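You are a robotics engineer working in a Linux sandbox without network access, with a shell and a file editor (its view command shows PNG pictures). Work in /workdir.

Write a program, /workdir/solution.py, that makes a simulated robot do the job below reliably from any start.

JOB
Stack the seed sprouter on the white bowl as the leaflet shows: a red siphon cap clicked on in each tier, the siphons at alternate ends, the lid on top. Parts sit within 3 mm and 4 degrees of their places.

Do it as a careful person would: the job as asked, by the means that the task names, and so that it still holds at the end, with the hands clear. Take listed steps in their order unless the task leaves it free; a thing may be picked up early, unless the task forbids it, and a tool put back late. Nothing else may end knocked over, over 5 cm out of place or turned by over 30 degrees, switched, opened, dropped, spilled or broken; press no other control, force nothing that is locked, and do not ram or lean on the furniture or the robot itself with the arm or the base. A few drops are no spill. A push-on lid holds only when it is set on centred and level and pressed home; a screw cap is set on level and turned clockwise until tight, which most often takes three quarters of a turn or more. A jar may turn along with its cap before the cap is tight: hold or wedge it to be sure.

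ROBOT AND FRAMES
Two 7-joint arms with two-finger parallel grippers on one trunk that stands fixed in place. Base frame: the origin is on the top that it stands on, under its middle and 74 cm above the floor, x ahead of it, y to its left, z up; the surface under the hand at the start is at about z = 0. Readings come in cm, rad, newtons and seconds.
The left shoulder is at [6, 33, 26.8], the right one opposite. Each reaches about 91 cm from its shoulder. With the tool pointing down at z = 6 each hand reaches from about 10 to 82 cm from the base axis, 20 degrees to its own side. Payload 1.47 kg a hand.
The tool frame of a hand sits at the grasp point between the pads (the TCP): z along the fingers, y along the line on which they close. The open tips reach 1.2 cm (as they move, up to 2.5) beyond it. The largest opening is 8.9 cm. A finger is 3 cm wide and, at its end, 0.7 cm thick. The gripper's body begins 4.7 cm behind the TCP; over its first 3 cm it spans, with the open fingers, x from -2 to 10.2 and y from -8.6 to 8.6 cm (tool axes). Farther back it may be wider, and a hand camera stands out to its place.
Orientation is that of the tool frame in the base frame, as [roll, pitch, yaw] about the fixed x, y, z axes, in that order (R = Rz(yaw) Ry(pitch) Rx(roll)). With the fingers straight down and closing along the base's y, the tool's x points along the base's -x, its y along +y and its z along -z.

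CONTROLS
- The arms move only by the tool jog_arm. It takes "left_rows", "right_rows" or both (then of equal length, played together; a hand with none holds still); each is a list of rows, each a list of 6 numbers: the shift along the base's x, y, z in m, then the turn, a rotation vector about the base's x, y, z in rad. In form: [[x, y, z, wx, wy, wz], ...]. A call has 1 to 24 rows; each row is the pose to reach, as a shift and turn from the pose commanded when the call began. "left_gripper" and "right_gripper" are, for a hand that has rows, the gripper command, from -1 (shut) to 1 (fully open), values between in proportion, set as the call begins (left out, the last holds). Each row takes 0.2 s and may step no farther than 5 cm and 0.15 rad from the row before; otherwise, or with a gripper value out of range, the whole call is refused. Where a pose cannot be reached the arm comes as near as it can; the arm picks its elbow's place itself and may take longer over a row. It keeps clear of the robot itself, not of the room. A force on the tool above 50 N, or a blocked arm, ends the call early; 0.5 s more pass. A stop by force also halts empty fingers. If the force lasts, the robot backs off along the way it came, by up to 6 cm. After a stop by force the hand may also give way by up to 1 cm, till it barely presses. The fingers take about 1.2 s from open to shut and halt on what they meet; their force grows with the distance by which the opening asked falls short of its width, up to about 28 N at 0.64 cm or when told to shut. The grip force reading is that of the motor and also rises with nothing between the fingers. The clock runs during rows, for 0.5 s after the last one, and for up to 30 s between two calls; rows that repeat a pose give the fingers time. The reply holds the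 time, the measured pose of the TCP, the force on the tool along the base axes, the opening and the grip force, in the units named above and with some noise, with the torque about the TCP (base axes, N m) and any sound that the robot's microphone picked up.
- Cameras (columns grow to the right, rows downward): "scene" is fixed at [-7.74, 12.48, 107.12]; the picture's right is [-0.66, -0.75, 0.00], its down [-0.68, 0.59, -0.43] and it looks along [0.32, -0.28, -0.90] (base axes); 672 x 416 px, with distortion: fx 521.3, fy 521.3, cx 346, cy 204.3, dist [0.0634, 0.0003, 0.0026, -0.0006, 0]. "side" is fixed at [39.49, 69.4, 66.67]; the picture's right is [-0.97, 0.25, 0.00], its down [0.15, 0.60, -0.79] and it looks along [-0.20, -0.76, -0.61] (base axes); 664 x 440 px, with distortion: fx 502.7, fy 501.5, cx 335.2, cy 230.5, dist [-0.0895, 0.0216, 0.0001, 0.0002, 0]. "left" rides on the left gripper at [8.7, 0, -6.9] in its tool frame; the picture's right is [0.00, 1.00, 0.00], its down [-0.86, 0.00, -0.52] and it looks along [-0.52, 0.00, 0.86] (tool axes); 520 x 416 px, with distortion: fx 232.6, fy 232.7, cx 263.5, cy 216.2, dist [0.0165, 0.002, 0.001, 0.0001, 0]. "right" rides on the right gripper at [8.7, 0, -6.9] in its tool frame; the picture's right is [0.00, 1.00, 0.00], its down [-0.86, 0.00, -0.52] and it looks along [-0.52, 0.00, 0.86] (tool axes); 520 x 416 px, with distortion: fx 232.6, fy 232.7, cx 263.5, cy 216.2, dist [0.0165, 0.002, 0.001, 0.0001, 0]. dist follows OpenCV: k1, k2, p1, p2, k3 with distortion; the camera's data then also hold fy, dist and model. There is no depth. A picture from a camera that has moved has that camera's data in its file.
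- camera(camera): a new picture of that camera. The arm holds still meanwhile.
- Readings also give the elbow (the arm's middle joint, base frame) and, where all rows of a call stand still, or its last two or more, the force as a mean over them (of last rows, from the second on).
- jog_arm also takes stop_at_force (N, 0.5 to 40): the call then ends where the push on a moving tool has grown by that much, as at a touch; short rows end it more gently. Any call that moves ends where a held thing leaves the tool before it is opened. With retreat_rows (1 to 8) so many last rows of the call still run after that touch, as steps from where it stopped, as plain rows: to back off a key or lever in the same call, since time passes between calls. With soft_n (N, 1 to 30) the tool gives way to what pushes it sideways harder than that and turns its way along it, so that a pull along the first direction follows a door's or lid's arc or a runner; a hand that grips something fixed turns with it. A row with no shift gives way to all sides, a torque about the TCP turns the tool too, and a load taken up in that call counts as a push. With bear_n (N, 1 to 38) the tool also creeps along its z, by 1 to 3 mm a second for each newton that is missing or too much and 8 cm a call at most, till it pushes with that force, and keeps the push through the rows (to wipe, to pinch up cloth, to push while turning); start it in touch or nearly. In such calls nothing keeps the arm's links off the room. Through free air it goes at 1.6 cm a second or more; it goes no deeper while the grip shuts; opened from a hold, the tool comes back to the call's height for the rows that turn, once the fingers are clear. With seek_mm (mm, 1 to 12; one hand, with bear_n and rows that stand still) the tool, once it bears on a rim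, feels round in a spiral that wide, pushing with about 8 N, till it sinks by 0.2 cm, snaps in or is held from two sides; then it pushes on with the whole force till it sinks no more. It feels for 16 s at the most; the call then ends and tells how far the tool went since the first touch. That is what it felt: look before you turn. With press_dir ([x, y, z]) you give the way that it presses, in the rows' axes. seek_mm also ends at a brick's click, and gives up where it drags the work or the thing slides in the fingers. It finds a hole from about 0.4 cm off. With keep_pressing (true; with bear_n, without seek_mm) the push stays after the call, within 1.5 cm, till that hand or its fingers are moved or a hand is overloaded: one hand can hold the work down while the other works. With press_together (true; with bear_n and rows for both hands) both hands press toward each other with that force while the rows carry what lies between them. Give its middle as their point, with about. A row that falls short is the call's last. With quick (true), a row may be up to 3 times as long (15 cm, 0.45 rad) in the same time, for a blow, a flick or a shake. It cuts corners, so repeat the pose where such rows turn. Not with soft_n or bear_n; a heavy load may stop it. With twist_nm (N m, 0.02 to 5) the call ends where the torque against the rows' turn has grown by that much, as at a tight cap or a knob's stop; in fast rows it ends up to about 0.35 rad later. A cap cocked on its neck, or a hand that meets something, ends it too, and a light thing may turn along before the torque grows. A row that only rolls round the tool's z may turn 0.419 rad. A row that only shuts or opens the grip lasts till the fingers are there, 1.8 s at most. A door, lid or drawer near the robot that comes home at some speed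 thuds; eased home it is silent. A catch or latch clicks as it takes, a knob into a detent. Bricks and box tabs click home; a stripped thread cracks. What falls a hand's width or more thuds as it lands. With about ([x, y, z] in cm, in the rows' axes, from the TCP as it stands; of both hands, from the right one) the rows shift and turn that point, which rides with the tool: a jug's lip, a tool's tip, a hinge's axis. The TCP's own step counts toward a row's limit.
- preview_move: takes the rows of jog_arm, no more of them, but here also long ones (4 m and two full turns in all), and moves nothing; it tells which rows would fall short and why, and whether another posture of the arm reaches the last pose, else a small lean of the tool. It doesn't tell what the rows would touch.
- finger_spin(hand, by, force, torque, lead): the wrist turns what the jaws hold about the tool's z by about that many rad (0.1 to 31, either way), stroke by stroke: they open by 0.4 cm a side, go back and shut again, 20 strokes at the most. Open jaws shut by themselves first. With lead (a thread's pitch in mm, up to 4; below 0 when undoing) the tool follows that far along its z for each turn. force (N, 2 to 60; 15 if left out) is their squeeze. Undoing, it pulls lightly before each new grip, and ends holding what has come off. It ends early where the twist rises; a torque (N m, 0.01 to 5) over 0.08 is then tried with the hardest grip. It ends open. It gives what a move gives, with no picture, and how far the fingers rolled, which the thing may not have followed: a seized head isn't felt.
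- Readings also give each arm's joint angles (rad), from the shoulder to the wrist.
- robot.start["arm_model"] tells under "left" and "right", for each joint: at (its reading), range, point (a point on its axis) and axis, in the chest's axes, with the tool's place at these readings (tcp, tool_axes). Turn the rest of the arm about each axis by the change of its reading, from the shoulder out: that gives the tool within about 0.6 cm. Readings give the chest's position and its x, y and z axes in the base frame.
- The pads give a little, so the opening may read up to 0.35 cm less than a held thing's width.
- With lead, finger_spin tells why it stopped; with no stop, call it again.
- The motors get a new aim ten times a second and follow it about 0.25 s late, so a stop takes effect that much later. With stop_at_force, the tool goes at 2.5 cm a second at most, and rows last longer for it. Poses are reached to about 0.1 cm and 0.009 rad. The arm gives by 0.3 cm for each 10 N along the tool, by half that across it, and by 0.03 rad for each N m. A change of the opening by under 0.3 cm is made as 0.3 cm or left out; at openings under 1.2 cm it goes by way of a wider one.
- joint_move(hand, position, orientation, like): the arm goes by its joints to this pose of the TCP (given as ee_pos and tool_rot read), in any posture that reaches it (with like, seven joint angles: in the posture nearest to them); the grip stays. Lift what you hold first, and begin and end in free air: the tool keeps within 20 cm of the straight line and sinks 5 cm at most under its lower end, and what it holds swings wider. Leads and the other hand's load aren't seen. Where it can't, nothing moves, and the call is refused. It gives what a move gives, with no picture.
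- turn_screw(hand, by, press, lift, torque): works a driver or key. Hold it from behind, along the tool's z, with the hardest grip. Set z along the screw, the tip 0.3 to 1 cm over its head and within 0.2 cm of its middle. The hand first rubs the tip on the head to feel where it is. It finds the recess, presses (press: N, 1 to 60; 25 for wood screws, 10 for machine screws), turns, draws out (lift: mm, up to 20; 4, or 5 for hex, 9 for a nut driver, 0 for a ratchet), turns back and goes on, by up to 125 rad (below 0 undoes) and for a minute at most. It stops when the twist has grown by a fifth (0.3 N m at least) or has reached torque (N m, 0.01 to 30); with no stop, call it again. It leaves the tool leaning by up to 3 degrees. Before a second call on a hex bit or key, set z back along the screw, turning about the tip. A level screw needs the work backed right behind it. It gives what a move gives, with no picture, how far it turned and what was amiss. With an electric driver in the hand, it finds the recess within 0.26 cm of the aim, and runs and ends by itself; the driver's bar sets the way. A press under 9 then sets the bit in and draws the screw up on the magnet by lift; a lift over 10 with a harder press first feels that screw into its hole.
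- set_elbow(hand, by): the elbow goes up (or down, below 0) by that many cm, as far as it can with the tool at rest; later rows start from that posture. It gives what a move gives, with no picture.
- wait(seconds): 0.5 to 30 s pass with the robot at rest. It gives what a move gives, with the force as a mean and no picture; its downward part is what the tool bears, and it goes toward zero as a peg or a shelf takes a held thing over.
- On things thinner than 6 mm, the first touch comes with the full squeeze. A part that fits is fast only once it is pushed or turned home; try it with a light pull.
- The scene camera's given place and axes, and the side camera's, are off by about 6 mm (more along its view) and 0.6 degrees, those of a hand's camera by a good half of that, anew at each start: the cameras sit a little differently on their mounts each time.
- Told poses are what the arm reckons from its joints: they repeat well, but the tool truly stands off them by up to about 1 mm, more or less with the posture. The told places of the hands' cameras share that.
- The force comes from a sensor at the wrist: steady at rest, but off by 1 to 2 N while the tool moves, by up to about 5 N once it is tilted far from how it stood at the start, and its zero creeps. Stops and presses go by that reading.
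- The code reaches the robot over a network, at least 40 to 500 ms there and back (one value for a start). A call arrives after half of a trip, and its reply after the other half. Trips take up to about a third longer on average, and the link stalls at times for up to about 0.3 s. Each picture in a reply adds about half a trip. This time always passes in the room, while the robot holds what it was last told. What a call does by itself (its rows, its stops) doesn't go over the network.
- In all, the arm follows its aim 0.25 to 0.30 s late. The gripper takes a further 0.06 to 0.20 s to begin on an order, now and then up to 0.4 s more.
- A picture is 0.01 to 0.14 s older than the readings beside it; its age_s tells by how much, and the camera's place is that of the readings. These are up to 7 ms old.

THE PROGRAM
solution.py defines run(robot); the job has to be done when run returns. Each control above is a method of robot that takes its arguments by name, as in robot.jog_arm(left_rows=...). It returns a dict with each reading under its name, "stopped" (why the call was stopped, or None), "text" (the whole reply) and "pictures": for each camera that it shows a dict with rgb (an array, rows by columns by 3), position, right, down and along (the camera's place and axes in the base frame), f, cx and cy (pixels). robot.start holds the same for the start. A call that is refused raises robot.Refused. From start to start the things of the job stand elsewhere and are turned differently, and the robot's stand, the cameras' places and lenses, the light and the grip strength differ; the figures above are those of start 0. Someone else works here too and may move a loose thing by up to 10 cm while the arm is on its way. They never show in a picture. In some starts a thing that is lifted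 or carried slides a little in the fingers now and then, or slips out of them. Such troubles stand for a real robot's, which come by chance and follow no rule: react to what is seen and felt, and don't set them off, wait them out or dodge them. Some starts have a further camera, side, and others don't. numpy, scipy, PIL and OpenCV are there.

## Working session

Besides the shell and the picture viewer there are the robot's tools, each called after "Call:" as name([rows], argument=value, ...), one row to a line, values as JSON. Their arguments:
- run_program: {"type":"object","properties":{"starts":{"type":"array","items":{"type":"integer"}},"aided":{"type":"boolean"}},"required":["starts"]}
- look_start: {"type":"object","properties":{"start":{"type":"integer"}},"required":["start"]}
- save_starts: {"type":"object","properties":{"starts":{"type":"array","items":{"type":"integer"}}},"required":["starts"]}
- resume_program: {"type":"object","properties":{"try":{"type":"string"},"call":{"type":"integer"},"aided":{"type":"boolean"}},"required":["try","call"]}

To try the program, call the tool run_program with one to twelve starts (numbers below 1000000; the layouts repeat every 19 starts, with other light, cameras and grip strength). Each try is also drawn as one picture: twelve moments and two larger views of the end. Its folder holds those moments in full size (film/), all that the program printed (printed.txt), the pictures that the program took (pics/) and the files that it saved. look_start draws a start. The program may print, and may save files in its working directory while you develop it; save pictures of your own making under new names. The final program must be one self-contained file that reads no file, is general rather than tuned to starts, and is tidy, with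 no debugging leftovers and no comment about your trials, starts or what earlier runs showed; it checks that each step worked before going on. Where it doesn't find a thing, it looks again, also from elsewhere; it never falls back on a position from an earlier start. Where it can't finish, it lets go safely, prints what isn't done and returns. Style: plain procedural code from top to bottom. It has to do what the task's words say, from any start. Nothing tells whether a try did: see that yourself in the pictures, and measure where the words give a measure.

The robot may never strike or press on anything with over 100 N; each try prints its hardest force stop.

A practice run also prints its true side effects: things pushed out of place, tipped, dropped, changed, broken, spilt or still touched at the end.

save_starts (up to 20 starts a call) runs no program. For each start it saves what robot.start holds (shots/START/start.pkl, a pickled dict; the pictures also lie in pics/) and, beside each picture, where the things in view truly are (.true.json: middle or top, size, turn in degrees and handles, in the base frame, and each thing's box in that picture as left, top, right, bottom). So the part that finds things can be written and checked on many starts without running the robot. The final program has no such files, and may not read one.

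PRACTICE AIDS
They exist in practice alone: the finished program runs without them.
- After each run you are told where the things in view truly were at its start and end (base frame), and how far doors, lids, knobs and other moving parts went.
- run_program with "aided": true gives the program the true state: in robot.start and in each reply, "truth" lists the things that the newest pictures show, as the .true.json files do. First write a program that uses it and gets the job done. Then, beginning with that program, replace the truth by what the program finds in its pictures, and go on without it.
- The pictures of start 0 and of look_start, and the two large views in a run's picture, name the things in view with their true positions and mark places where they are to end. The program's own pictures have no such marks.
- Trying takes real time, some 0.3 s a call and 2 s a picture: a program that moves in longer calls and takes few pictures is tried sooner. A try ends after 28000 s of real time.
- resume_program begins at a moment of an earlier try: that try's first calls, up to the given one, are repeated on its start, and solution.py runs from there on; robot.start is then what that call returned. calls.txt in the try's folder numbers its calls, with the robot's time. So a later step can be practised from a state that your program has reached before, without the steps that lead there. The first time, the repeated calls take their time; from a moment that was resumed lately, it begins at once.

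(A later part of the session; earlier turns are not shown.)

```bash
cd /workdir; cat src/f_caps.py src/g_run.py; cat dev_wrap.py; cat build.py
```

```text
# ---------------------------------------------------------------- caps

def cap_height(upward):
    """How high a cap's middle is over its lowest point, given the upward part of its axis."""
    return CAP_RADIUS * np.sqrt(max(1 - upward ** 2, 0)) + CAP_HALF * abs(upward)


def pad_place(axis, leans, aside=0.0, step=0.0):
    """Where in the tool frame to hold a cap so that the finger tips stay off the table, or a step in it, at both leans.

    Also gives how firm that hold is, from 0 to 1.
    """
    tip = tip_reach(2 * CAP_RADIUS)
    x, z = np.meshgrid(np.arange(-2, 2.01, 0.05), tip + np.arange(-1.2, 1.2, 0.05))
    middle = np.stack([x, 0 * x, z], -1).reshape(-1, 3)
    firm = firmness(middle, axis) - (0.3 if aside else 0.02) * np.abs(middle[:, 0] - aside)
    for lean, spare in zip(leans, (0.12 + step, -0.05)):
        up = tool_axes(0, lean)[2]
        firm[tip * up[2] - PAD_HALF * abs(up[0]) - middle @ up + cap_height(axis @ up) < spare] = -1
    return middle[firm.argmax()], firm.max()


def upright_lean(axis):
    """The lean of the tool at which a cap with this axis in the tool frame stands upright."""
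    return np.degrees(np.arctan2(axis[0], -axis[2]))


def turning_grips(cap):
    """Ways to take a cap across its side in order to stand it up, or to turn it halfway there."""
    axis = cap["R"][:, 2]
    heading = np.degrees(np.arctan2(axis[1], axis[0]))
    options, holds = [], {}
    for lean in LEANS:
        for yaw in range(0, 360, 30) if abs(axis[2]) > 0.96 else (heading, heading + 180):
            R = tool_axes(yaw, lean)
            standing = upright_lean(axis @ R)
            for cost, then in ((0, round(standing)), (4, round(wrap(standing + 90))), (4, round(wrap(standing - 90)))):
                for aside in (0.0, 0.9, -0.9) if lean == then == 0 else (0.0,):
                    if min(LEANS) <= then <= max(LEANS):
                        key = (lean, then, aside, round(standing))
                        holds[key] = holds.get(key) or pad_place(axis @ R, (lean, then), aside)
                        middle, firm = holds[key]
                        if firm > 0.15:
                            extra = 1 - firm + 2 * abs(aside) + max(-30 - min(lean, then), 0) / 20
                            options.append({**grip(cap, cap["p"] - R @ middle, R, OPEN_GAP["cap"], cost + extra), "then": then})
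    return options


def carrying_grips(cap):
    """Ways to take a cap anyhow, best across its side or its ends, only to lay it down in a better place."""
    axis = cap["R"][:, 2]
    heading = np.degrees(np.arctan2(axis[1], axis[0]))
    options = []
    for lean, aside in [(lean, 0.0) for lean in LEANS] + [(0, 0.9), (0, -0.9)]:
        middle = pad_place(np.array([0.0, 1.0, 0.0]), (lean, lean), aside)[0]
        for swing in range(0, 360, 15):
            R = tool_axes(heading + swing, lean)
            across = abs(axis @ R[:, 1])
            cost = 2 * abs(aside) + abs(lean) / 40 + 8 * across * np.sqrt(max(1 - across ** 2, 0))
            cost += 12.0 if axis[2] < -0.7 else 5.5
            options.append({**grip(cap, cap["p"] - R @ middle, R, 3.7, cost), "then": lean})
    # Next to a board's edge the finger tips have to stay above the board.
    for lean in (0, -15, 15, -30, 30) if cap["p"][2] < cap_height(axis[2]) + BOARD / 2 else ():
        for yaw in range(0, 360, 30) if abs(axis[2]) > 0.96 else (heading + 90, heading - 90):
            R = tool_axes(yaw, lean)
            middle, firm = pad_place(axis @ R, (lean, lean), step=BOARD)
            if firm > 0.15:
                options.append({**grip(cap, cap["p"] - R @ middle, R, 3.7, 7.0 + abs(lean) / 15 - firm), "then": lean})
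    return options


def set_down_plan(hand, load, lean, spare):
    """Where to set a held cap down at this lean; a lying one has to lie so that it can be stood up from there."""
    options, onward = [], []
    for place in free_places("cap") or state["places"][:1]:
        for yaw in range(0, 360, 30):
            R = tool_axes(yaw, lean)
            axis = R @ load["R"][:, 2]
            goal = thing("cap", place["p"] + UP * cap_height(axis[2]), R @ load["R"])
            p = goal["p"] - R @ load["p"]
            options.append({"cost": 0.0, "route": [(p, R), hover_over(p, R, OPEN_GAP["cap"], load)]})
            for swing, later in ((180, 55), (0, -30)):
                R = tool_axes(np.degrees(np.arctan2(axis[1], axis[0])) + swing, later)
                onward.append([(goal["p"] + UP * 0.6 - 2 * R[:, 2], R)])
    if options and axis[2] < 0.7:
        costs = best_postures(hand, onward, OPEN_GAP["cap"], None, spare, -0.5)[0].reshape(-1, 2).min(1)
        options = [{**option, "cost": min(cost, 5.0)} for option, cost in zip(options, costs)]
    return choose(hand, options, OPEN_GAP["cap"], spare=spare)


def regrasp_plan(cap, hand):
    """The best way for this hand to take a cap and set it down nearer to upright."""
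    options = turning_grips(cap) + carrying_grips(cap)
    costs, postures = best_postures(hand, [option["route"] for option in options], 3.5, None, [cap], -0.5)
    costs += [option["cost"] + busy_penalty(hand) for option in options]
    best, onward = None, {}
    for k in np.argsort(costs):
        if costs[k] + 0.3 > (best["cost"] if best else 1e3):
            break
        option, load = options[k], squared(options[k]["load"])
        key = (option["then"], *np.round(load["R"][:, 2], 1))
        if key not in onward:
            onward[key] = set_down_plan(hand, load, option["then"], [cap])
        if onward[key]:
            best = cheapest([best, {**option, "cost": costs[k] + onward[key]["cost"], "hand": hand, "posture": postures[k]}])
    return best


def direct_plan(cap, hand):
    """The best way for this hand to take an upright cap from above and bring it to its spigot."""
    if cap["R"][2, 2] < 0.96 or not cap["sure"]:
        return None
    p = cap["p"] + UP * (tip_reach(2 * CAP_RADIUS) - 0.2)
    options = [grip(cap, p, tool_axes(yaw), OPEN_GAP["cap"], busy_penalty(hand)) for yaw in range(0, 360, 15)]
    onward = choose(hand, seat_options(options[0]["load"]), 2 * CAP_RADIUS, spare=stack_parts())
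    plan = choose(hand, options, OPEN_GAP["cap"], spare=[cap]) if onward else None
    return plan and {**plan, "cost": plan["cost"] + onward["cost"]}


def take_cap(cap, plan):
    """Go over a cap, see that it is still there, and pick it up."""
    hand = plan["hand"]
    if not travel(plan):
        return False
    set_gap(hand, plan["gap"])
    seen = fit([take_picture(hand)], cap, (0.2, 0.2, 0.08, 0.002, 0.002, 0.03), (8, 4, 2, 2), frame=(cap["p"], np.eye(3)))
    log("   cap from hover", seen["p"] - cap["p"], "found", seen["found"], off_truth(seen))
    if seen["found"] < 0.45 or np.linalg.norm(seen["p"] - cap["p"]) > 0.7:
        state["failed"].append((cap["p"], pose(hand)[1], None))
        return False
    cap.update(p=seen["p"], R=seen["R"])
    return take(cap, plan)


def set_cap_down(hand, lean):
    """Set the held cap down on a free place at this lean of the tool; gives the cap as it should then be."""
    plan = set_down_plan(hand, state["load"][hand], lean, [])
    if not (plan and travel(plan) and holding(hand)):
        return None
    p, R = plan["route"][0]
    short = lower(hand, p - UP * 0.6, R, touch=3.0) - 0.6
    log("  set down", short, opening(hand))
    if not holding(hand) or short > 1.0:
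        return None
    rise(hand, 0.05)
    cap = held(hand)
    let_go(hand)
    state["caps"].append(cap)
    return cap


def set_on_spigot(hand):
    """Slip the held cap over the top tier's spigot and let go of it there."""
    state["heard"] = ""
    for _ in range(2):
        seat = bring_to_stack(hand)
        if seat is None:
            break
        p, R = tool_for(seat, state["load"][hand])
        settle(hand, p + UP * 3.0, R)
        if not jog(hand, p + UP * 1.7, R, pace=0.15, stop_at_force=3.5):
            lower(hand, p - UP * 0.4, R)
        log("  cap touch", pose(hand)[0] - p, force(hand))
        if holding(hand) and 0.6 < pose(hand)[0][2] - p[2] < 2.2:
            call("jog_arm", **{hand + "_rows": [[0.0] * 6] * 4}, bear_n=10, seek_mm=5)
            log("  seek", pose(hand)[0] - p, force(hand))
        if not holding(hand):
            break
        if pose(hand)[0][2] - p[2] < 0.6:
            let_go(hand)
            return True
        rise(hand, 3.0)
    return False


def cap_in_tier(view):
    """The cap that a picture shows in the top tier, if any, and whether it is on the spigot."""
    top = stack_top()
    for spot in red_spots(view, top["p"][2] - 1.8):
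        where = (spot["p"] - top["p"]) @ top["R"]
        if across_outline(where) < 0:
            log("  cap in tier", where, spot["area"])
            return thing("cap", spot["p"], np.eye(3)), np.linalg.norm((where - SPIGOT)[:2]) < 0.45
    return None, False


def press_cap():
    """Press the cap on the spigot with the shut finger tips till it clicks home."""
    tips = thing("cap", UP * (tip_reach(0) + CAP_HALF), tool_axes(0))
    plan = cheapest(choose(hand, [{**option, "cost": option["cost"] + busy_penalty(hand)} for option in seat_options(tips)],
                           0.0, spare=stack_parts()) for hand in HANDS)
    view = look(plan)
    if view and find_stack(view) and cap_in_tier(view)[1]:
        hand = plan["hand"]
        set_gap(hand, 0)
        p, R = tool_for(seats("cap")[plan["way"]], tips)
        if settle(hand, p + UP * 2.0, R) and 0.1 < lower(hand, p - UP * 0.5, R) < 1.4:
            press(hand, 46)
        rise(hand, 5.0, pace=0.8)


def bring_cap(cap):
    """Take a cap, set it down and take it again till it stands upright in the hand; then set it on the spigot."""
    hands = HANDS
    for _ in range(5):
        if cap is None or not inspect_cap(cap, hands):
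            break
        plan = cheapest(direct_plan(cap, hand) for hand in HANDS) or cheapest(regrasp_plan(cap, hand) for hand in HANDS)
        log("  cap plan", plan and (plan["hand"], round(plan["cost"], 2), plan.get("then"), plan["load"]["p"], plan["load"]["R"][:, 2], plan["posture"]))
        if plan is None or not take_cap(cap, plan):
            break
        if "then" not in plan:
            return set_on_spigot(plan["hand"])
        cap, hands = set_cap_down(plan["hand"], plan["then"]), [plan["hand"]]
    return False


def fit_siphon(attempt):
    """Set a cap on the top tier's spigot and click it home."""
    caps = sorted(state["caps"], key=lambda cap: np.linalg.norm(cap["p"] - stack_top()["p"]))
    if caps and not state["capped"]:
        state["capped"] = bring_cap(state["astray"] or caps[attempt // 3 % len(caps)])
    if state["capped"] and not clicked():
        press_cap()
    view = look_at_stack() if state["capped"] and clicked() else None
    if not (view and cap_in_tier(view)[1]):
        return False
    state.update(clicked=state["clicked"] + 1, capped=False, heard="")
    return True
# ---------------------------------------------------------------- the job

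def look_again(kind, thorough):
    """After a failed step: put down what is held and find everything anew; tells whether the step is done after all."""
    for hand in HANDS:
        put_back(hand)
    if kind == "cap":
        view = look_at_stack()
        if view:
            cap, state["capped"] = cap_in_tier(view)
            state["astray"] = None if state["capped"] else cap
    elif kind is not None and check_top(kind):
        return True
    if thorough or not survey():
        survey(thorough=True)
    if state["astray"] is not None:
        astray = state["astray"]
        for item in obstacles():
            if item["kind"] == kind and np.linalg.norm((item["p"] - astray["p"])[:2]) < (2 if kind == "cap" else 7):
                forget(item)
        if kind == "lid":
            state["lid"] = astray
        else:
            state[kind + "s"].append(astray)
    return False


def persist(step, kind, tries):
    """Try a step till it is seen to have worked."""
    for attempt in range(tries):
        log("STEP", step.__name__, attempt, "level", state["level"])
        try:
            if step(attempt) or look_again(kind, attempt % 4 == 3):
                state["astray"] = None
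                return True
        except state["robot"].Refused as refusal:
            print("A call was refused:", refusal)
    return False


def get_ready(attempt):
    """Find the parts, learn how the hand cameras sit, and see which way round the bowl stands."""
    if attempt == 0 and not survey():
        return False
    for hand in HANDS:
        if state["bowl"] is None or not (state["mount"][hand].any() or calibrate(hand)):
            return False
    log("dot", state["dot"])
    if state["dot"] < 0:
        state["bowl"]["R"] = state["bowl"]["R"] @ turn("z", 180)
    return True


def run(robot):
    state.update(robot=robot, read=dict(robot.start), wood={}, mount={hand: np.zeros(6) for hand in HANDS},
                 load={hand: None for hand in HANDS}, bowl=None, leaflet=None, lid=None, tiers=[], caps=[],
                 level=0, clicked=0, capped=False, plumb=None, dot=0.0, heard="", astray=None, taken=None, places=[], failed=[],
                 unreached={hand: [] for hand in HANDS})
    # Till the walls are seen, the arms go no farther out than they stand at the start.
    centres, radii = robot_balls("right", joints("right"), WIDE)[:2]
    state.update(front=62.0, side=min(-47.0, (centres[0, :, 1] - radii).min() - 0.5))
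    steps = [("finding the parts", get_ready, None, 5)]
    for number in (1, 2, 3):
        steps += [(f"tier {number}", stack_tier, "tier", 8), (f"the cap of tier {number}", fit_siphon, "cap", 12)]
    steps.append(("the lid", close_lid, "lid", 8))
    while steps and persist(*steps[0][1:]):
        steps.pop(0)
    try:
        for hand in sorted(HANDS, key=busy_penalty):
            put_back(hand)
            go_to(hand, LOOKOUT)
    except robot.Refused as refusal:
        print("A call was refused:", refusal)
    print("Not done: " + ", ".join(step[0] for step in steps) + "." if steps else "The sprouter is stacked.")

# ---- development harness (not part of the final program)
import pickle as _pickle, time as _time, traceback as _tb
np.set_printoptions(precision=2, suppress=True, linewidth=220, legacy="1.25")
_LOG = open('log.txt', 'w')
class _Rec:
    def __init__(self, robot):
        self._r = robot; self.start = robot.start; self.Refused = robot.Refused; self.tape = []; self.truth = robot.start.get('truth')
        self._keep('start', {}, robot.start)
    def _keep(self, name, kw, reply):
        r = {k: v for k, v in reply.items() if k != 'pictures'}
        r['pictures'] = {c: {k: (v if k != 'rgb' else int(v.astype(np.int64).sum())) for k, v in p.items()} for c, p in (reply.get('pictures') or {}).items()}
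        self.tape.append((name, kw, r))
    def __getattr__(self, name):
        f = getattr(self._r, name)
        def g(**kw):
            try: reply = f(**kw)
            except self.Refused as e:
                self.tape.append((name, kw, str(e))); raise
            self._keep(name, kw, reply)
            if name == 'camera': self.truth = reply.get('truth')
            if reply.get('stopped') and 'stop_at_force' not in kw: log('   STOPPED', name, reply['stopped'])
            for l in reply.get('text', '').split('\n'):
                if 'leant' in l: log('   LEANT', l); print('LEANT', len(self.tape) - 1, l)
            if 'heard' in reply.get('text', ''): log('   HEARD', [l for l in reply['text'].split('\n') if 'heard' in l], reply.get('heard'))
            return reply
        return g
def log(*a):
    r = state.get('robot')
    print('[%d %.0fs]' % (len(r.tape) - 1, state['read'].get('clock', 0)) if hasattr(r, 'tape') else '', *[round(float(x), 2) if isinstance(x, (float, np.floating)) else x for x in a], flush=True, file=_LOG)
def off_truth(item):
    t = getattr(state['robot'], 'truth', None)
    if not t: return ''
    name, dz = {'bowl': ('drip bowl', 2.4), 'tier': ('sprouting tier', 2), 'lid': ('sprouter lid', -0.55), 'cap': ('siphon cap', 0)}[item['kind']]
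    mid = item['p'] - item['R'][:, 2] * dz
    c = [x for x in t if x['name'] == name]
    if not c: return ''
    x = min(c, key=lambda x: np.linalg.norm(mid - x['centre']))
    return 'ERR %s yaw %.0f tilt %s' % (mid - x['centre'], wrap(yaw_of(item['R']) - x['yaw']) if item['kind'] != 'cap' else 0, x['tilt'])
_run = run
def run(robot):
    rec = _Rec(robot); t0 = _time.process_time()
    try:
        import signal as _sg
        def _late(*a): raise TimeoutError('dev watchdog')
        _sg.signal(_sg.SIGPROF, _late); _sg.setitimer(_sg.ITIMER_PROF, 400)
    except Exception as e: print('no watchdog', e)
    try: _run(rec)
    except Exception: print(_tb.format_exc())
    finally:
        print('cpu', round(_time.process_time() - t0, 1))
        if getattr(robot, 'replaying', 0) is not True: _pickle.dump(rec.tape, open('tape.pkl', 'wb'))
import sys,glob,re
mode=sys.argv[1]
parts=[open(f).read().rstrip('\n') for f in sorted(glob.glob('/workdir/src/[a-z]_*.py'))]
text='\n\n\n'.join(parts)+'\n'
if mode=='dev':
    for f in sys.argv[2:]: text+='\n\n'+open(f).read()
    text+=open('/workdir/dev_wrap.py').read()
else:
    text=''.join(l for l in text.splitlines(True) if not l.lstrip().startswith('log('))
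compile(text,'solution.py','exec')
open('/workdir/solution.py','w').write(text)
print(mode,len(text.splitlines()),'lines')
```

```bash
cd /workdir; sed -n 298,410p src/c_vision.py; cat dev_sub.py dev_log.sh dev_sum.py; ls
```

```text
    scores = []
    for yaw in yaws:
        d = across_outline(stamp @ turn("z", yaw))
        inner, outer = (d < -0.2) & (d > -2.5), (d > 0.2) & (d < 1.6)
        kernel = (inner / inner.sum() - 0.8 * outer / outer.sum()).astype(np.float32)
        scores.append(cv2.filter2D(image, -1, kernel) + bonus)
    scores = np.array(scores)[:, 25:-25, 25:-25]
    grid = grid[25:-25, 25:-25]
    found = []
    for _ in range(count):
        k, i, j = np.unravel_index(scores.argmax(), scores.shape)
        found.append({**thing(kind, [*grid[i, j, :2], height], turn("z", yaws[k])), "score": scores[k, i, j]})
        scores[:, across_outline((grid - found[-1]["p"]) @ found[-1]["R"]) < 3.5] = -1
    return found


def find_leaflet(views):
    """The leaflet is a long white sheet whose lower edge stands on the table, facing the robot."""
    grid = ground_grid(25, 80, -60, 70, 0.5, 0.0)
    image = from_above(views, "white", grid)[0]
    stamp = ground_grid(-10, 10.1, -26, 26.1, 0.5, 0.0)
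    best = (-np.inf, None)
    for yaw in np.arange(-16, 17, 1.0):
        x, y, _ = np.moveaxis(stamp @ turn("z", yaw), -1, 0)
        inner = (x > 0) & (x < 2) & (np.abs(y) < LEAFLET_HALF)
        outer = (np.abs(x) < 2) & (np.abs(y) < LEAFLET_HALF + 3) & ~inner
        score = cv2.filter2D(image, -1, (inner / inner.sum() - outer / outer.sum()).astype(np.float32))
        if score.max() > best[0]:
            best = (score.max(), thing("leaflet", grid.reshape(-1, 3)[score.argmax()], turn("z", yaw)))
    log("leaflet", best[0], best[1]["p"], yaw_of(best[1]["R"]))
    return best[1] if best[0] > 0.4 else None


def find_table_ends(views):
    """How far the wood runs to the right, where a wall stands, and to the left."""
    grid = ground_grid(12, 42, -90, 90, 1.0, 0.0)
    white, seen = from_above(views, "white", grid)
    wood = ((white < 0.25) & seen).mean(0) > 0.35
    return grid[0, wood, 1].min() + 1.5, grid[0, wood, 1].max()


def red_spots(view, height):
    """Cap-sized red spots: each with its place at this height, its pixel and its outline."""
    count, labels, stats, centres = cv2.connectedComponentsWithStats(
        ((view["share"]["red"] > 0.7) & (view["free"] > 0)).astype(np.uint8))
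    spots = []
    for k in np.flatnonzero(stats[1:count, 4] >= 5) + 1:
        direction = ray(view, centres[k])
        p = eye(view) + direction * (height - eye(view)[2]) / min(direction[2], -0.1)
        area = stats[k, 4] * (in_camera(view, p)[2] / view["focal"][0]) ** 2
        if 0.5 < area < 16 and view["share"]["red"][labels == k].max() > 0.99:
            hull = cv2.convexHull(np.argwhere(labels == k)[:, ::-1].astype(np.float32))[:, 0]
            spots.append({"p": p, "pixel": hull.min(0) / 2 + hull.max(0) / 2, "hull": hull, "area": area})
    return spots


def fit_cap(views, spots):
    """A cap from its spot in each of two or more pictures, with either end taken for the shut one."""
    across = [np.eye(3) - np.outer(d, d) for d in (ray(view, spot["pixel"]) for view, spot in zip(views, spots))]
    p = np.linalg.solve(sum(across), sum(M @ eye(view) for M, view in zip(across, views)))
    angles = np.linspace(0, 2 * np.pi, 16, endpoint=False)
    ways = np.array([np.cos(angles), np.sin(angles)])

    def misfit(cap):
        gaps = [(project(view, placed(cap, corners("cap"))) @ ways).max(0) - (spot["hull"] @ ways).max(0)
                for view, spot in zip(views, spots)]
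        return sum(np.var(gap[:8] + gap[8:]) for gap in gaps)

    caps = []
    for tilts, lean_doubt in (((0,), 0.01), ((90,), 0.01), ((30, 60), 0.3)):
        guesses = [thing("cap", p, turn("z", yaw) @ turn("y", tilt)) for tilt in tilts for yaw in range(0, 360, 12)]
        guess = min(guesses, key=misfit)
        level = (p, turn("z", np.degrees(np.arctan2(-guess["R"][0, 1], guess["R"][1, 1]))))
        cap = fit(views, guess, (1, 1, 1, 0.01, lean_doubt, 0.5), (4, 3, 2, 2), frame=level)
        leaning = 15 < tilt_of(cap["R"]) % 90 < 75
        if leaning or lean_doubt < 0.1:
            caps.append((cap["found"] - cap["error"] / 3 - 0.06 * leaning, cap))
    log("   cap fits", [(round(tilt_of(c["R"])), round(c["found"], 2), round(c["error"], 2)) for _, c in caps])
    cap = max(caps, key=lambda pair: pair[0])[1]
    tilt, heading = tilt_of(cap["R"]), np.degrees(np.arctan2(cap["R"][1, 2], cap["R"][0, 2]))
    return {**cap, "R": turn("z", heading) @ turn("y", tilt if 15 < tilt % 90 < 75 else 90 * round(tilt / 90))}


def hole_votes(view, cap):
    """Above 0 where the picture shows that the cap's z points to its shut end, below 0 for the reverse.

    The open end has a hole that is darker than the wall on either side of it.
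    """
    sight = unit(eye(view) - cap["p"]) @ cap["R"]
    end, across = np.sign(sight[2]), unit(np.cross(UP, sight) + [1e-3, 0, 0])
    a, b = np.meshgrid([-0.66, 0.66, -0.25, -0.12, 0, 0.12, 0.25], np.linspace(-0.3, 0.3, 7))
    pixels = project(view, placed(cap, UP * end * CAP_HALF + a[..., None] * across + b[..., None] * np.cross(UP, across)))
    if sample(view["free"], pixels).min() < 0.99 or sample(view["share"]["red"], pixels[:, :2]).mean(0).min() < 0.3:
        return 0.0
    bright = sample(view["bright"], pixels)
    ratio = np.percentile(bright[:, 2:], 20) / bright[:, :2].mean(0).min()
    log("   end", end, "facing", abs(sight[2]), "ratio", ratio) if abs(sight[2]) > 0.33 else None
    return end * np.clip((ratio - 0.87) / 0.12, -1, 1) * np.clip((abs(sight[2]) - 0.33) / 0.22, 0, 1)


def spigot_votes(view, tier):
    """Above 0 where the spigot is at the tier's +x end: it is round, and the ribs stop short of it."""
    marks = []
    for end in (1, -1):
        patch = ground_grid(4.0, 6.3, -3.2, 3.21, 0.08, -3.5) * [end, 1, 1]
        pixels = project(view, placed(tier, patch))
        if sample(view["free"], pixels).mean() < 0.95:
            return 0.0
        image = np.log(sample(view["bright"], pixels) + 10)
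        side, strips = np.abs(patch[0, :, 1]), image.mean(0)
        ribs = np.abs(strips - gaussian_filter1d(strips, 3))[(side > 1.4) & (side < 3)].mean()
        marks.append(np.log((np.abs(image[4:] - image[:-4])[:, side < 1.0].mean() + 1e-3) / (ribs + 1e-3)))
    log("   spigot", marks[0] - marks[1])
def sub(path,old,new):
    path='/workdir/src/'+path
    s=open(path).read()
    assert s.count(old)==1,(path,s.count(old),old)
    open(path,'w').write(s.replace(old,new))
def cut(path,start,end,new):
    path='/workdir/src/'+path
    s=open(path).read()
    assert s.count(start)==1,(path,s.count(start),start)
    a=s.index(start); b=s.index(end,a+1) if end else len(s)
    open(path,'w').write(s[:a]+new+s[b:])
#!/bin/bash
# usage: dev_log.sh rundir [from] [to]
grep -v -e "cap fits" -e "   press " -e " dot side" -e "   bowl " -e " spigot " $(ls runs/$1*/log.txt runs/$1*/printed.txt 2>/dev/null | head -1) | sed -e 's/array(//g' -e 's/  */ /g' -e 's/\(\.[0-9][0-9]\)[0-9]*/\1/g' | cut -c1-${W:-200} | awk -v a=${2:-0} -v b=${3:-99999} '{n=substr($1,2)+0; if (n>=a && n<=b) print}'
import sys,glob,re
for d in sorted(glob.glob('/workdir/runs/%s*'%sys.argv[1])):
    out=[]
    try: L=open(d+'/log.txt').read().splitlines()
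    except OSError: continue
    for l in L:
        if re.search(r'STEP \w+ [1-9]|STOPPED|LEANT|REFUSED|NO PATH|OFF POSTURE',l): out.append(re.sub(r'\s+',' ',l)[:90])
    print(d.split('/')[-1],'; '.join(out))
build.py
dev_balls.py
dev_c7.py
dev_c8.py
dev_cam.py
dev_cov.py
dev_ends.py
dev_ends2.py
dev_ends3.py
dev_env.py
dev_fit0.py
dev_h1.py
dev_h2.py
dev_h3.py
dev_held.py
dev_kin.py
dev_l2.py
dev_leaf.py
dev_like.py
dev_list.py
dev_log.sh
dev_m.py
dev_pic.py
dev_plan.py
dev_ref.py
dev_set.py
dev_show.py
dev_sph.py
dev_sub.py
dev_sum.py
dev_t1.py
dev_tape.py
dev_v1.py
dev_v2.py
dev_v3.py
dev_wrap.py
dev_x.py
ends.pkl
ex1.py
ex2.py
ex3.py
ex4.py
ex5.py
ex6.py
ex7.py
ex8.py
ex9.py
ex_up.py
lib0.py
lib1.py
lib2.py
pics
runs
shots
solution.py
src
start0
v
```

```bash
cd /workdir; ls runs | tail -25; grep -n -B6 -A8 "  seek" runs/022_start45*/log.txt | cut -c1-220; echo; grep -n -B6 -A8 "  seek" runs/019_start2/log.txt | cut -c1-220; echo; grep -h "cap touch" runs/019*/log.txt runs/022*/log.txt | cut -c1-120
```

```text
017_start38
018_start10
018_start38
019_start10
019_start11
019_start12
019_start15
019_start2
019_start23
019_start38
019_start8
020_start2
021_start21
022_start27
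022_start30
022_start34
022_start39
022_start41
022_start42
022_start43
022_start44
022_start45
022_start47
022_start51
022_start52
69-[179 260s]    lowered [0.01 0.01 0.  ] [0.4 0.1 0.1] False
70-[180 261s]    shut 1.67 [1.  0.1 0.3] [0.01 0.   2.34]
71-[185 268s]    stack [34.49 -4.89  8.23] -88.43 shift [-0.01 -0.07  0.02] found 0.93 0.02 tilt 0.04 ERR [-0.01 -0.1   0.03] yaw -0 tilt 0
72-[190 274s]    cap in hand [-0.1   0.01 -0.07] found 1.0 ERR [-0.07  0.06 -0.16] yaw 0 tilt 0
73-[195 282s]    lowered [-0.03  0.03  1.2 ] [0.4 0.6 0.4] True
74-[195 282s]   cap touch [-0.03  0.03  0.8 ] [0.4 0.6 0.4]
75:[196 300s]   seek [ 0.08 -0.42 -0.13] [5.1 0.9 8. ]
76-[202 308s]    stack [34.74 -4.73  8.24] -90.02 shift [0.26 0.16 0.01] found 0.63 0.02 tilt 0.06 ERR [-0.06  0.66  0.04] yaw -0 tilt 0
77-[202 308s]   cap in tier [ 5.53  0.02 -1.8 ] 2.82
78-[205 311s]    stack [34.74 -5.38  8.28] -89.93 shift [-0.   -0.65  0.04] found 1.0 0.02 tilt 0.03 ERR [-0.06  0.02  0.08] yaw 0 tilt 0
79-[205 311s]   cap in tier [ 4.93  0.03 -1.8 ] 3.24
80-[211 317s] survey ('lid', array([ 40.8, -43.9,   1.8]), 1.0) ('tier', array([38.4, 12.1,  4.9]), 0.82) ('tier', array([32.4, 31.3,  4.9]), 0.78) ('tier', array([ 40.8, -43.5,   4.9]), 0.65) ('tier', array([35.2, -6.7,
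81-[211 317s] STEP fit_siphon 2 level 1
82-[215 322s]    stack [34.78 -5.36  8.19] -89.62 shift [ 0.04  0.02 -0.09] found 1.0 0.02 tilt 0.06 ERR [-0.02  0.04 -0.01] yaw 0 tilt 0
83-[215 322s]   cap in tier [ 4.78 -0.01 -1.8 ] 3.28

115-[285 433s]    lowered [-0.02  0.02  0.01] [-0.2  0.2  0.6] False
116-[286 435s]    shut 1.64 [-0.1  0.2  1.5] [-0.02  0.    2.25]
117-[291 441s]    stack [31.22 -6.96 11.59] -105.11 shift [-0.01  0.   -0.01] found 0.96 0.02 tilt 0.01 ERR [ 0.02  0.04 -0.01] yaw -0 tilt 0
118-[297 447s]    cap in hand [-0.05  0.01 -0.04] found 1.0 ERR [ 0.02  0.08 -0.08] yaw 0 tilt 0
119-[302 454s]    lowered [-0.03 -0.09  1.44] [0.1 0.  0.5] True
120-[302 454s]   cap touch [-0.03 -0.09  1.04] [0.1 0.  0.5]
121:[303 472s]   seek [ 0.32 -0.14  0.03] [-5.6  4.7 10.1]
122-[309 481s]    stack [30.09 -7.04 11.59] -88.95 shift [-1.13 -0.08 -0.  ] found 0.95 0.02 tilt 0.07 ERR [-0.01  0.07 -0.01] yaw 0 tilt 0
123-[309 481s]   cap in tier [ 4.84  0.04 -1.8 ] 2.79
124-[315 492s]    lowered [0.02 0.   0.64] [-0.3  0.1  1.2] True
125-[316 493s]    press [ 30.22 -11.89  13.14] [-1.   1.5  4.3] 
126-[317 494s]    press [ 30.21 -11.89  13.13] [-0.9  1.4  7.1] 
127-[318 495s]    press [ 30.22 -11.9   13.12] [-1.7  2.9 10.6] 
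128-[319 496s]    press [ 30.22 -11.89  13.11] [-1.9  2.8 13.3] 
129-[320 497s]    press [ 30.23 -11.89  13.14] [-2.5  4.1 16.6] 

[113 169s]   cap touch [ 0.03 -0.01  0.1 ] [ 0.3 -0.5  0.9]
[305 455s]   cap touch [0.01 0.04 0.1 ] [-0.3  0.4  0.8]
[501 757s]   cap touch [0.01 0.02 0.1 ] [-0.2  0.4  0.8]
[179 261s]   cap touch [ 0.02 -0.01  0.22] [ 0.5 -0.2 -0.2]
[271 391s]   cap touch [ 0.07 -0.02  0.16] [ 0.3 -0.3  0.1]
[429 618s]   cap touch [-0.03 -0.06  0.17] [ 0.3 -0.2  0.3]
[115 183s]   cap touch [0.02 0.   0.06] [0.4 0.1 0.3]
[206 318s]   cap touch [ 0.02 -0.06  0.16] [ 0.1  0.4 -0.1]
[350 544s]   cap touch [ 0.03 -0.03  0.08] [0.7 0.4 0. ]
[144 242s]   cap touch [ 0.02 -0.    0.02] [-0.6  0.5  0.3]
[295 494s]   cap touch [0.02 0.07 0.07] [-0.5  0.9  0.3]
[156 235s]   cap touch [0.06 0.02 0.2 ] [-0.2  0.   0.8]
[302 454s]   cap touch [-0.03 -0.09  1.04] [0.1 0.  0.5]
[454 707s]   cap touch [ 0.02 -0.01  0.1 ] [-0.5  0.1  0.1]
[144 205s]   cap touch [ 0.05 -0.03  0.21] [-0.2 -0.2  0.7]
[266 375s]   cap touch [ 0.02 -0.04  0.24] [ 0.1 -0.3  1.1]
[421 585s]   cap touch [-0.   -0.02  0.16] [-0.4 -0.3  1.2]
[159 228s]   cap touch [0.04 0.02 0.21] [-0.4 -0.7  0.8]
[279 388s]   cap touch [0.02 0.07 0.13] [ 0.  -0.6  0.4]
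[433 610s]   cap touch [ 0.02 -0.01  0.16] [-0.6 -0.8  0.9]
[172 291s]   cap touch [0.02 0.03 0.12] [-0.2  0.3  0.7]
[274 461s]   cap touch [ 0.04 -0.04  0.11] [ 0.4 -0.5  0.6]
[434 731s]   cap touch [ 0.04 -0.02  0.38] [0.7 0.  0.7]
[246 456s]   cap touch [ 0.03 -0.04  0.06] [-0.7 -0.2  0.4]
[367 670s]   cap touch [-0.01 -0.09  0.12] [-0.7  0.   1.3]
[549 1006s]   cap touch [ 0.03 -0.03  0.13] [-0.4 -0.6  0.9]
[225 297s]   cap touch [0.03 0.01 0.31] [ 0.  -0.2  0.6]
[341 445s]   cap touch [0.01 0.01 0.17] [0.6 0.3 0.8]
[522 686s]   cap touch [ 0.06 -0.03  0.23] [0.  0.6 0.9]
[166 266s]   cap touch [-0.02  0.03  0.08] [-0.2 -0.5  1.1]
[336 540s]   cap touch [-0.02 -0.02  0.16] [ 0.  -0.2  0.5]
[581 941s]   cap touch [ 0.01 -0.04  0.14] [0.4 0.3 1. ]
[225 361s]   cap touch [0.05 0.   0.17] [ 0.2 -0.1  0.4]
[316 506s]   cap touch [ 0.08 -0.01  0.16] [-1.   0.3  0.7]
[434 700s]   cap touch [ 0.01 -0.06  0.1 ] [-1.   0.3  0.5]
[172 264s]   cap touch [ 0.05 -0.01  0.07] [-0.1  0.   0.7]
[259 379s]   cap touch [ 0.01 -0.03  0.1 ] [-0.5 -0.3  0.3]
[376 548s]   cap touch [-0.   -0.03  0.11] [-0.1 -0.4  0.8]
[166 272s]   cap touch [ 0.   -0.05  0.06] [0.4 0.1 0.8]
[290 477s]   cap touch [-0.   -0.08 -0.02] [0.8 0.1 0.2]
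[435 722s]   cap touch [ 0.05 -0.07  0.04] [ 0.5 -0.3  0.2]
[138 188s]   cap touch [ 0.07 -0.02  0.24] [0.5 0.2 1.5]
[278 393s]   cap touch [0.02 0.02 0.11] [0.5 0.3 0.2]
[416 612s]   cap touch [0.04 0.03 0.35] [ 0.1 -0.8  0.3]
[156 249s]   cap touch [ 0.02 -0.02  0.05] [ 0.3 -0.2  0.8]
[282 445s]   cap touch [ 0.03 -0.01  0.09] [-0.3  0.3 -0.1]
[433 690s]   cap touch [0.03 0.08 0.1 ] [-0.2  0.3  0.5]
[195 282s]   cap touch [-0.03  0.03  0.8 ] [0.4 0.6 0.4]
[299 441s]   cap touch [ 0.   -0.03  0.04] [0.6 0.2 0.3]
[424 621s]   cap touch [ 0.06 -0.04  0.02] [0.7 0.2 0.5]
[192 278s]   cap touch [-0.01  0.    0.13] [0.  0.  0.5]
[313 454s]   cap touch [0.07 0.08 0.21] [-0.7  0.   0.2]
[456 668s]   cap touch [ 0.04 -0.02  0.31] [ 0.6 -0.4  0.7]
[135 199s]   cap touch [-0.06  0.04  0.17] [ 0.3 -0.1 -0.4]
[300 462s]   cap touch [ 0.   -0.01  0.13] [ 0.  -0.1  0.5]
[416 645s]   cap touch [0.03 0.05 0.12] [ 0.3 -0.4  0.6]
[153 255s]   cap touch [-0.07 -0.    0.09] [0.2 0.  0.1]
[246 402s]   cap touch [-0.01 -0.04  0.13] [0.2 0.  0.1]
[365 602s]   cap touch [-0.03 -0.01  0.15] [ 0.   0.1 -0.3]
```

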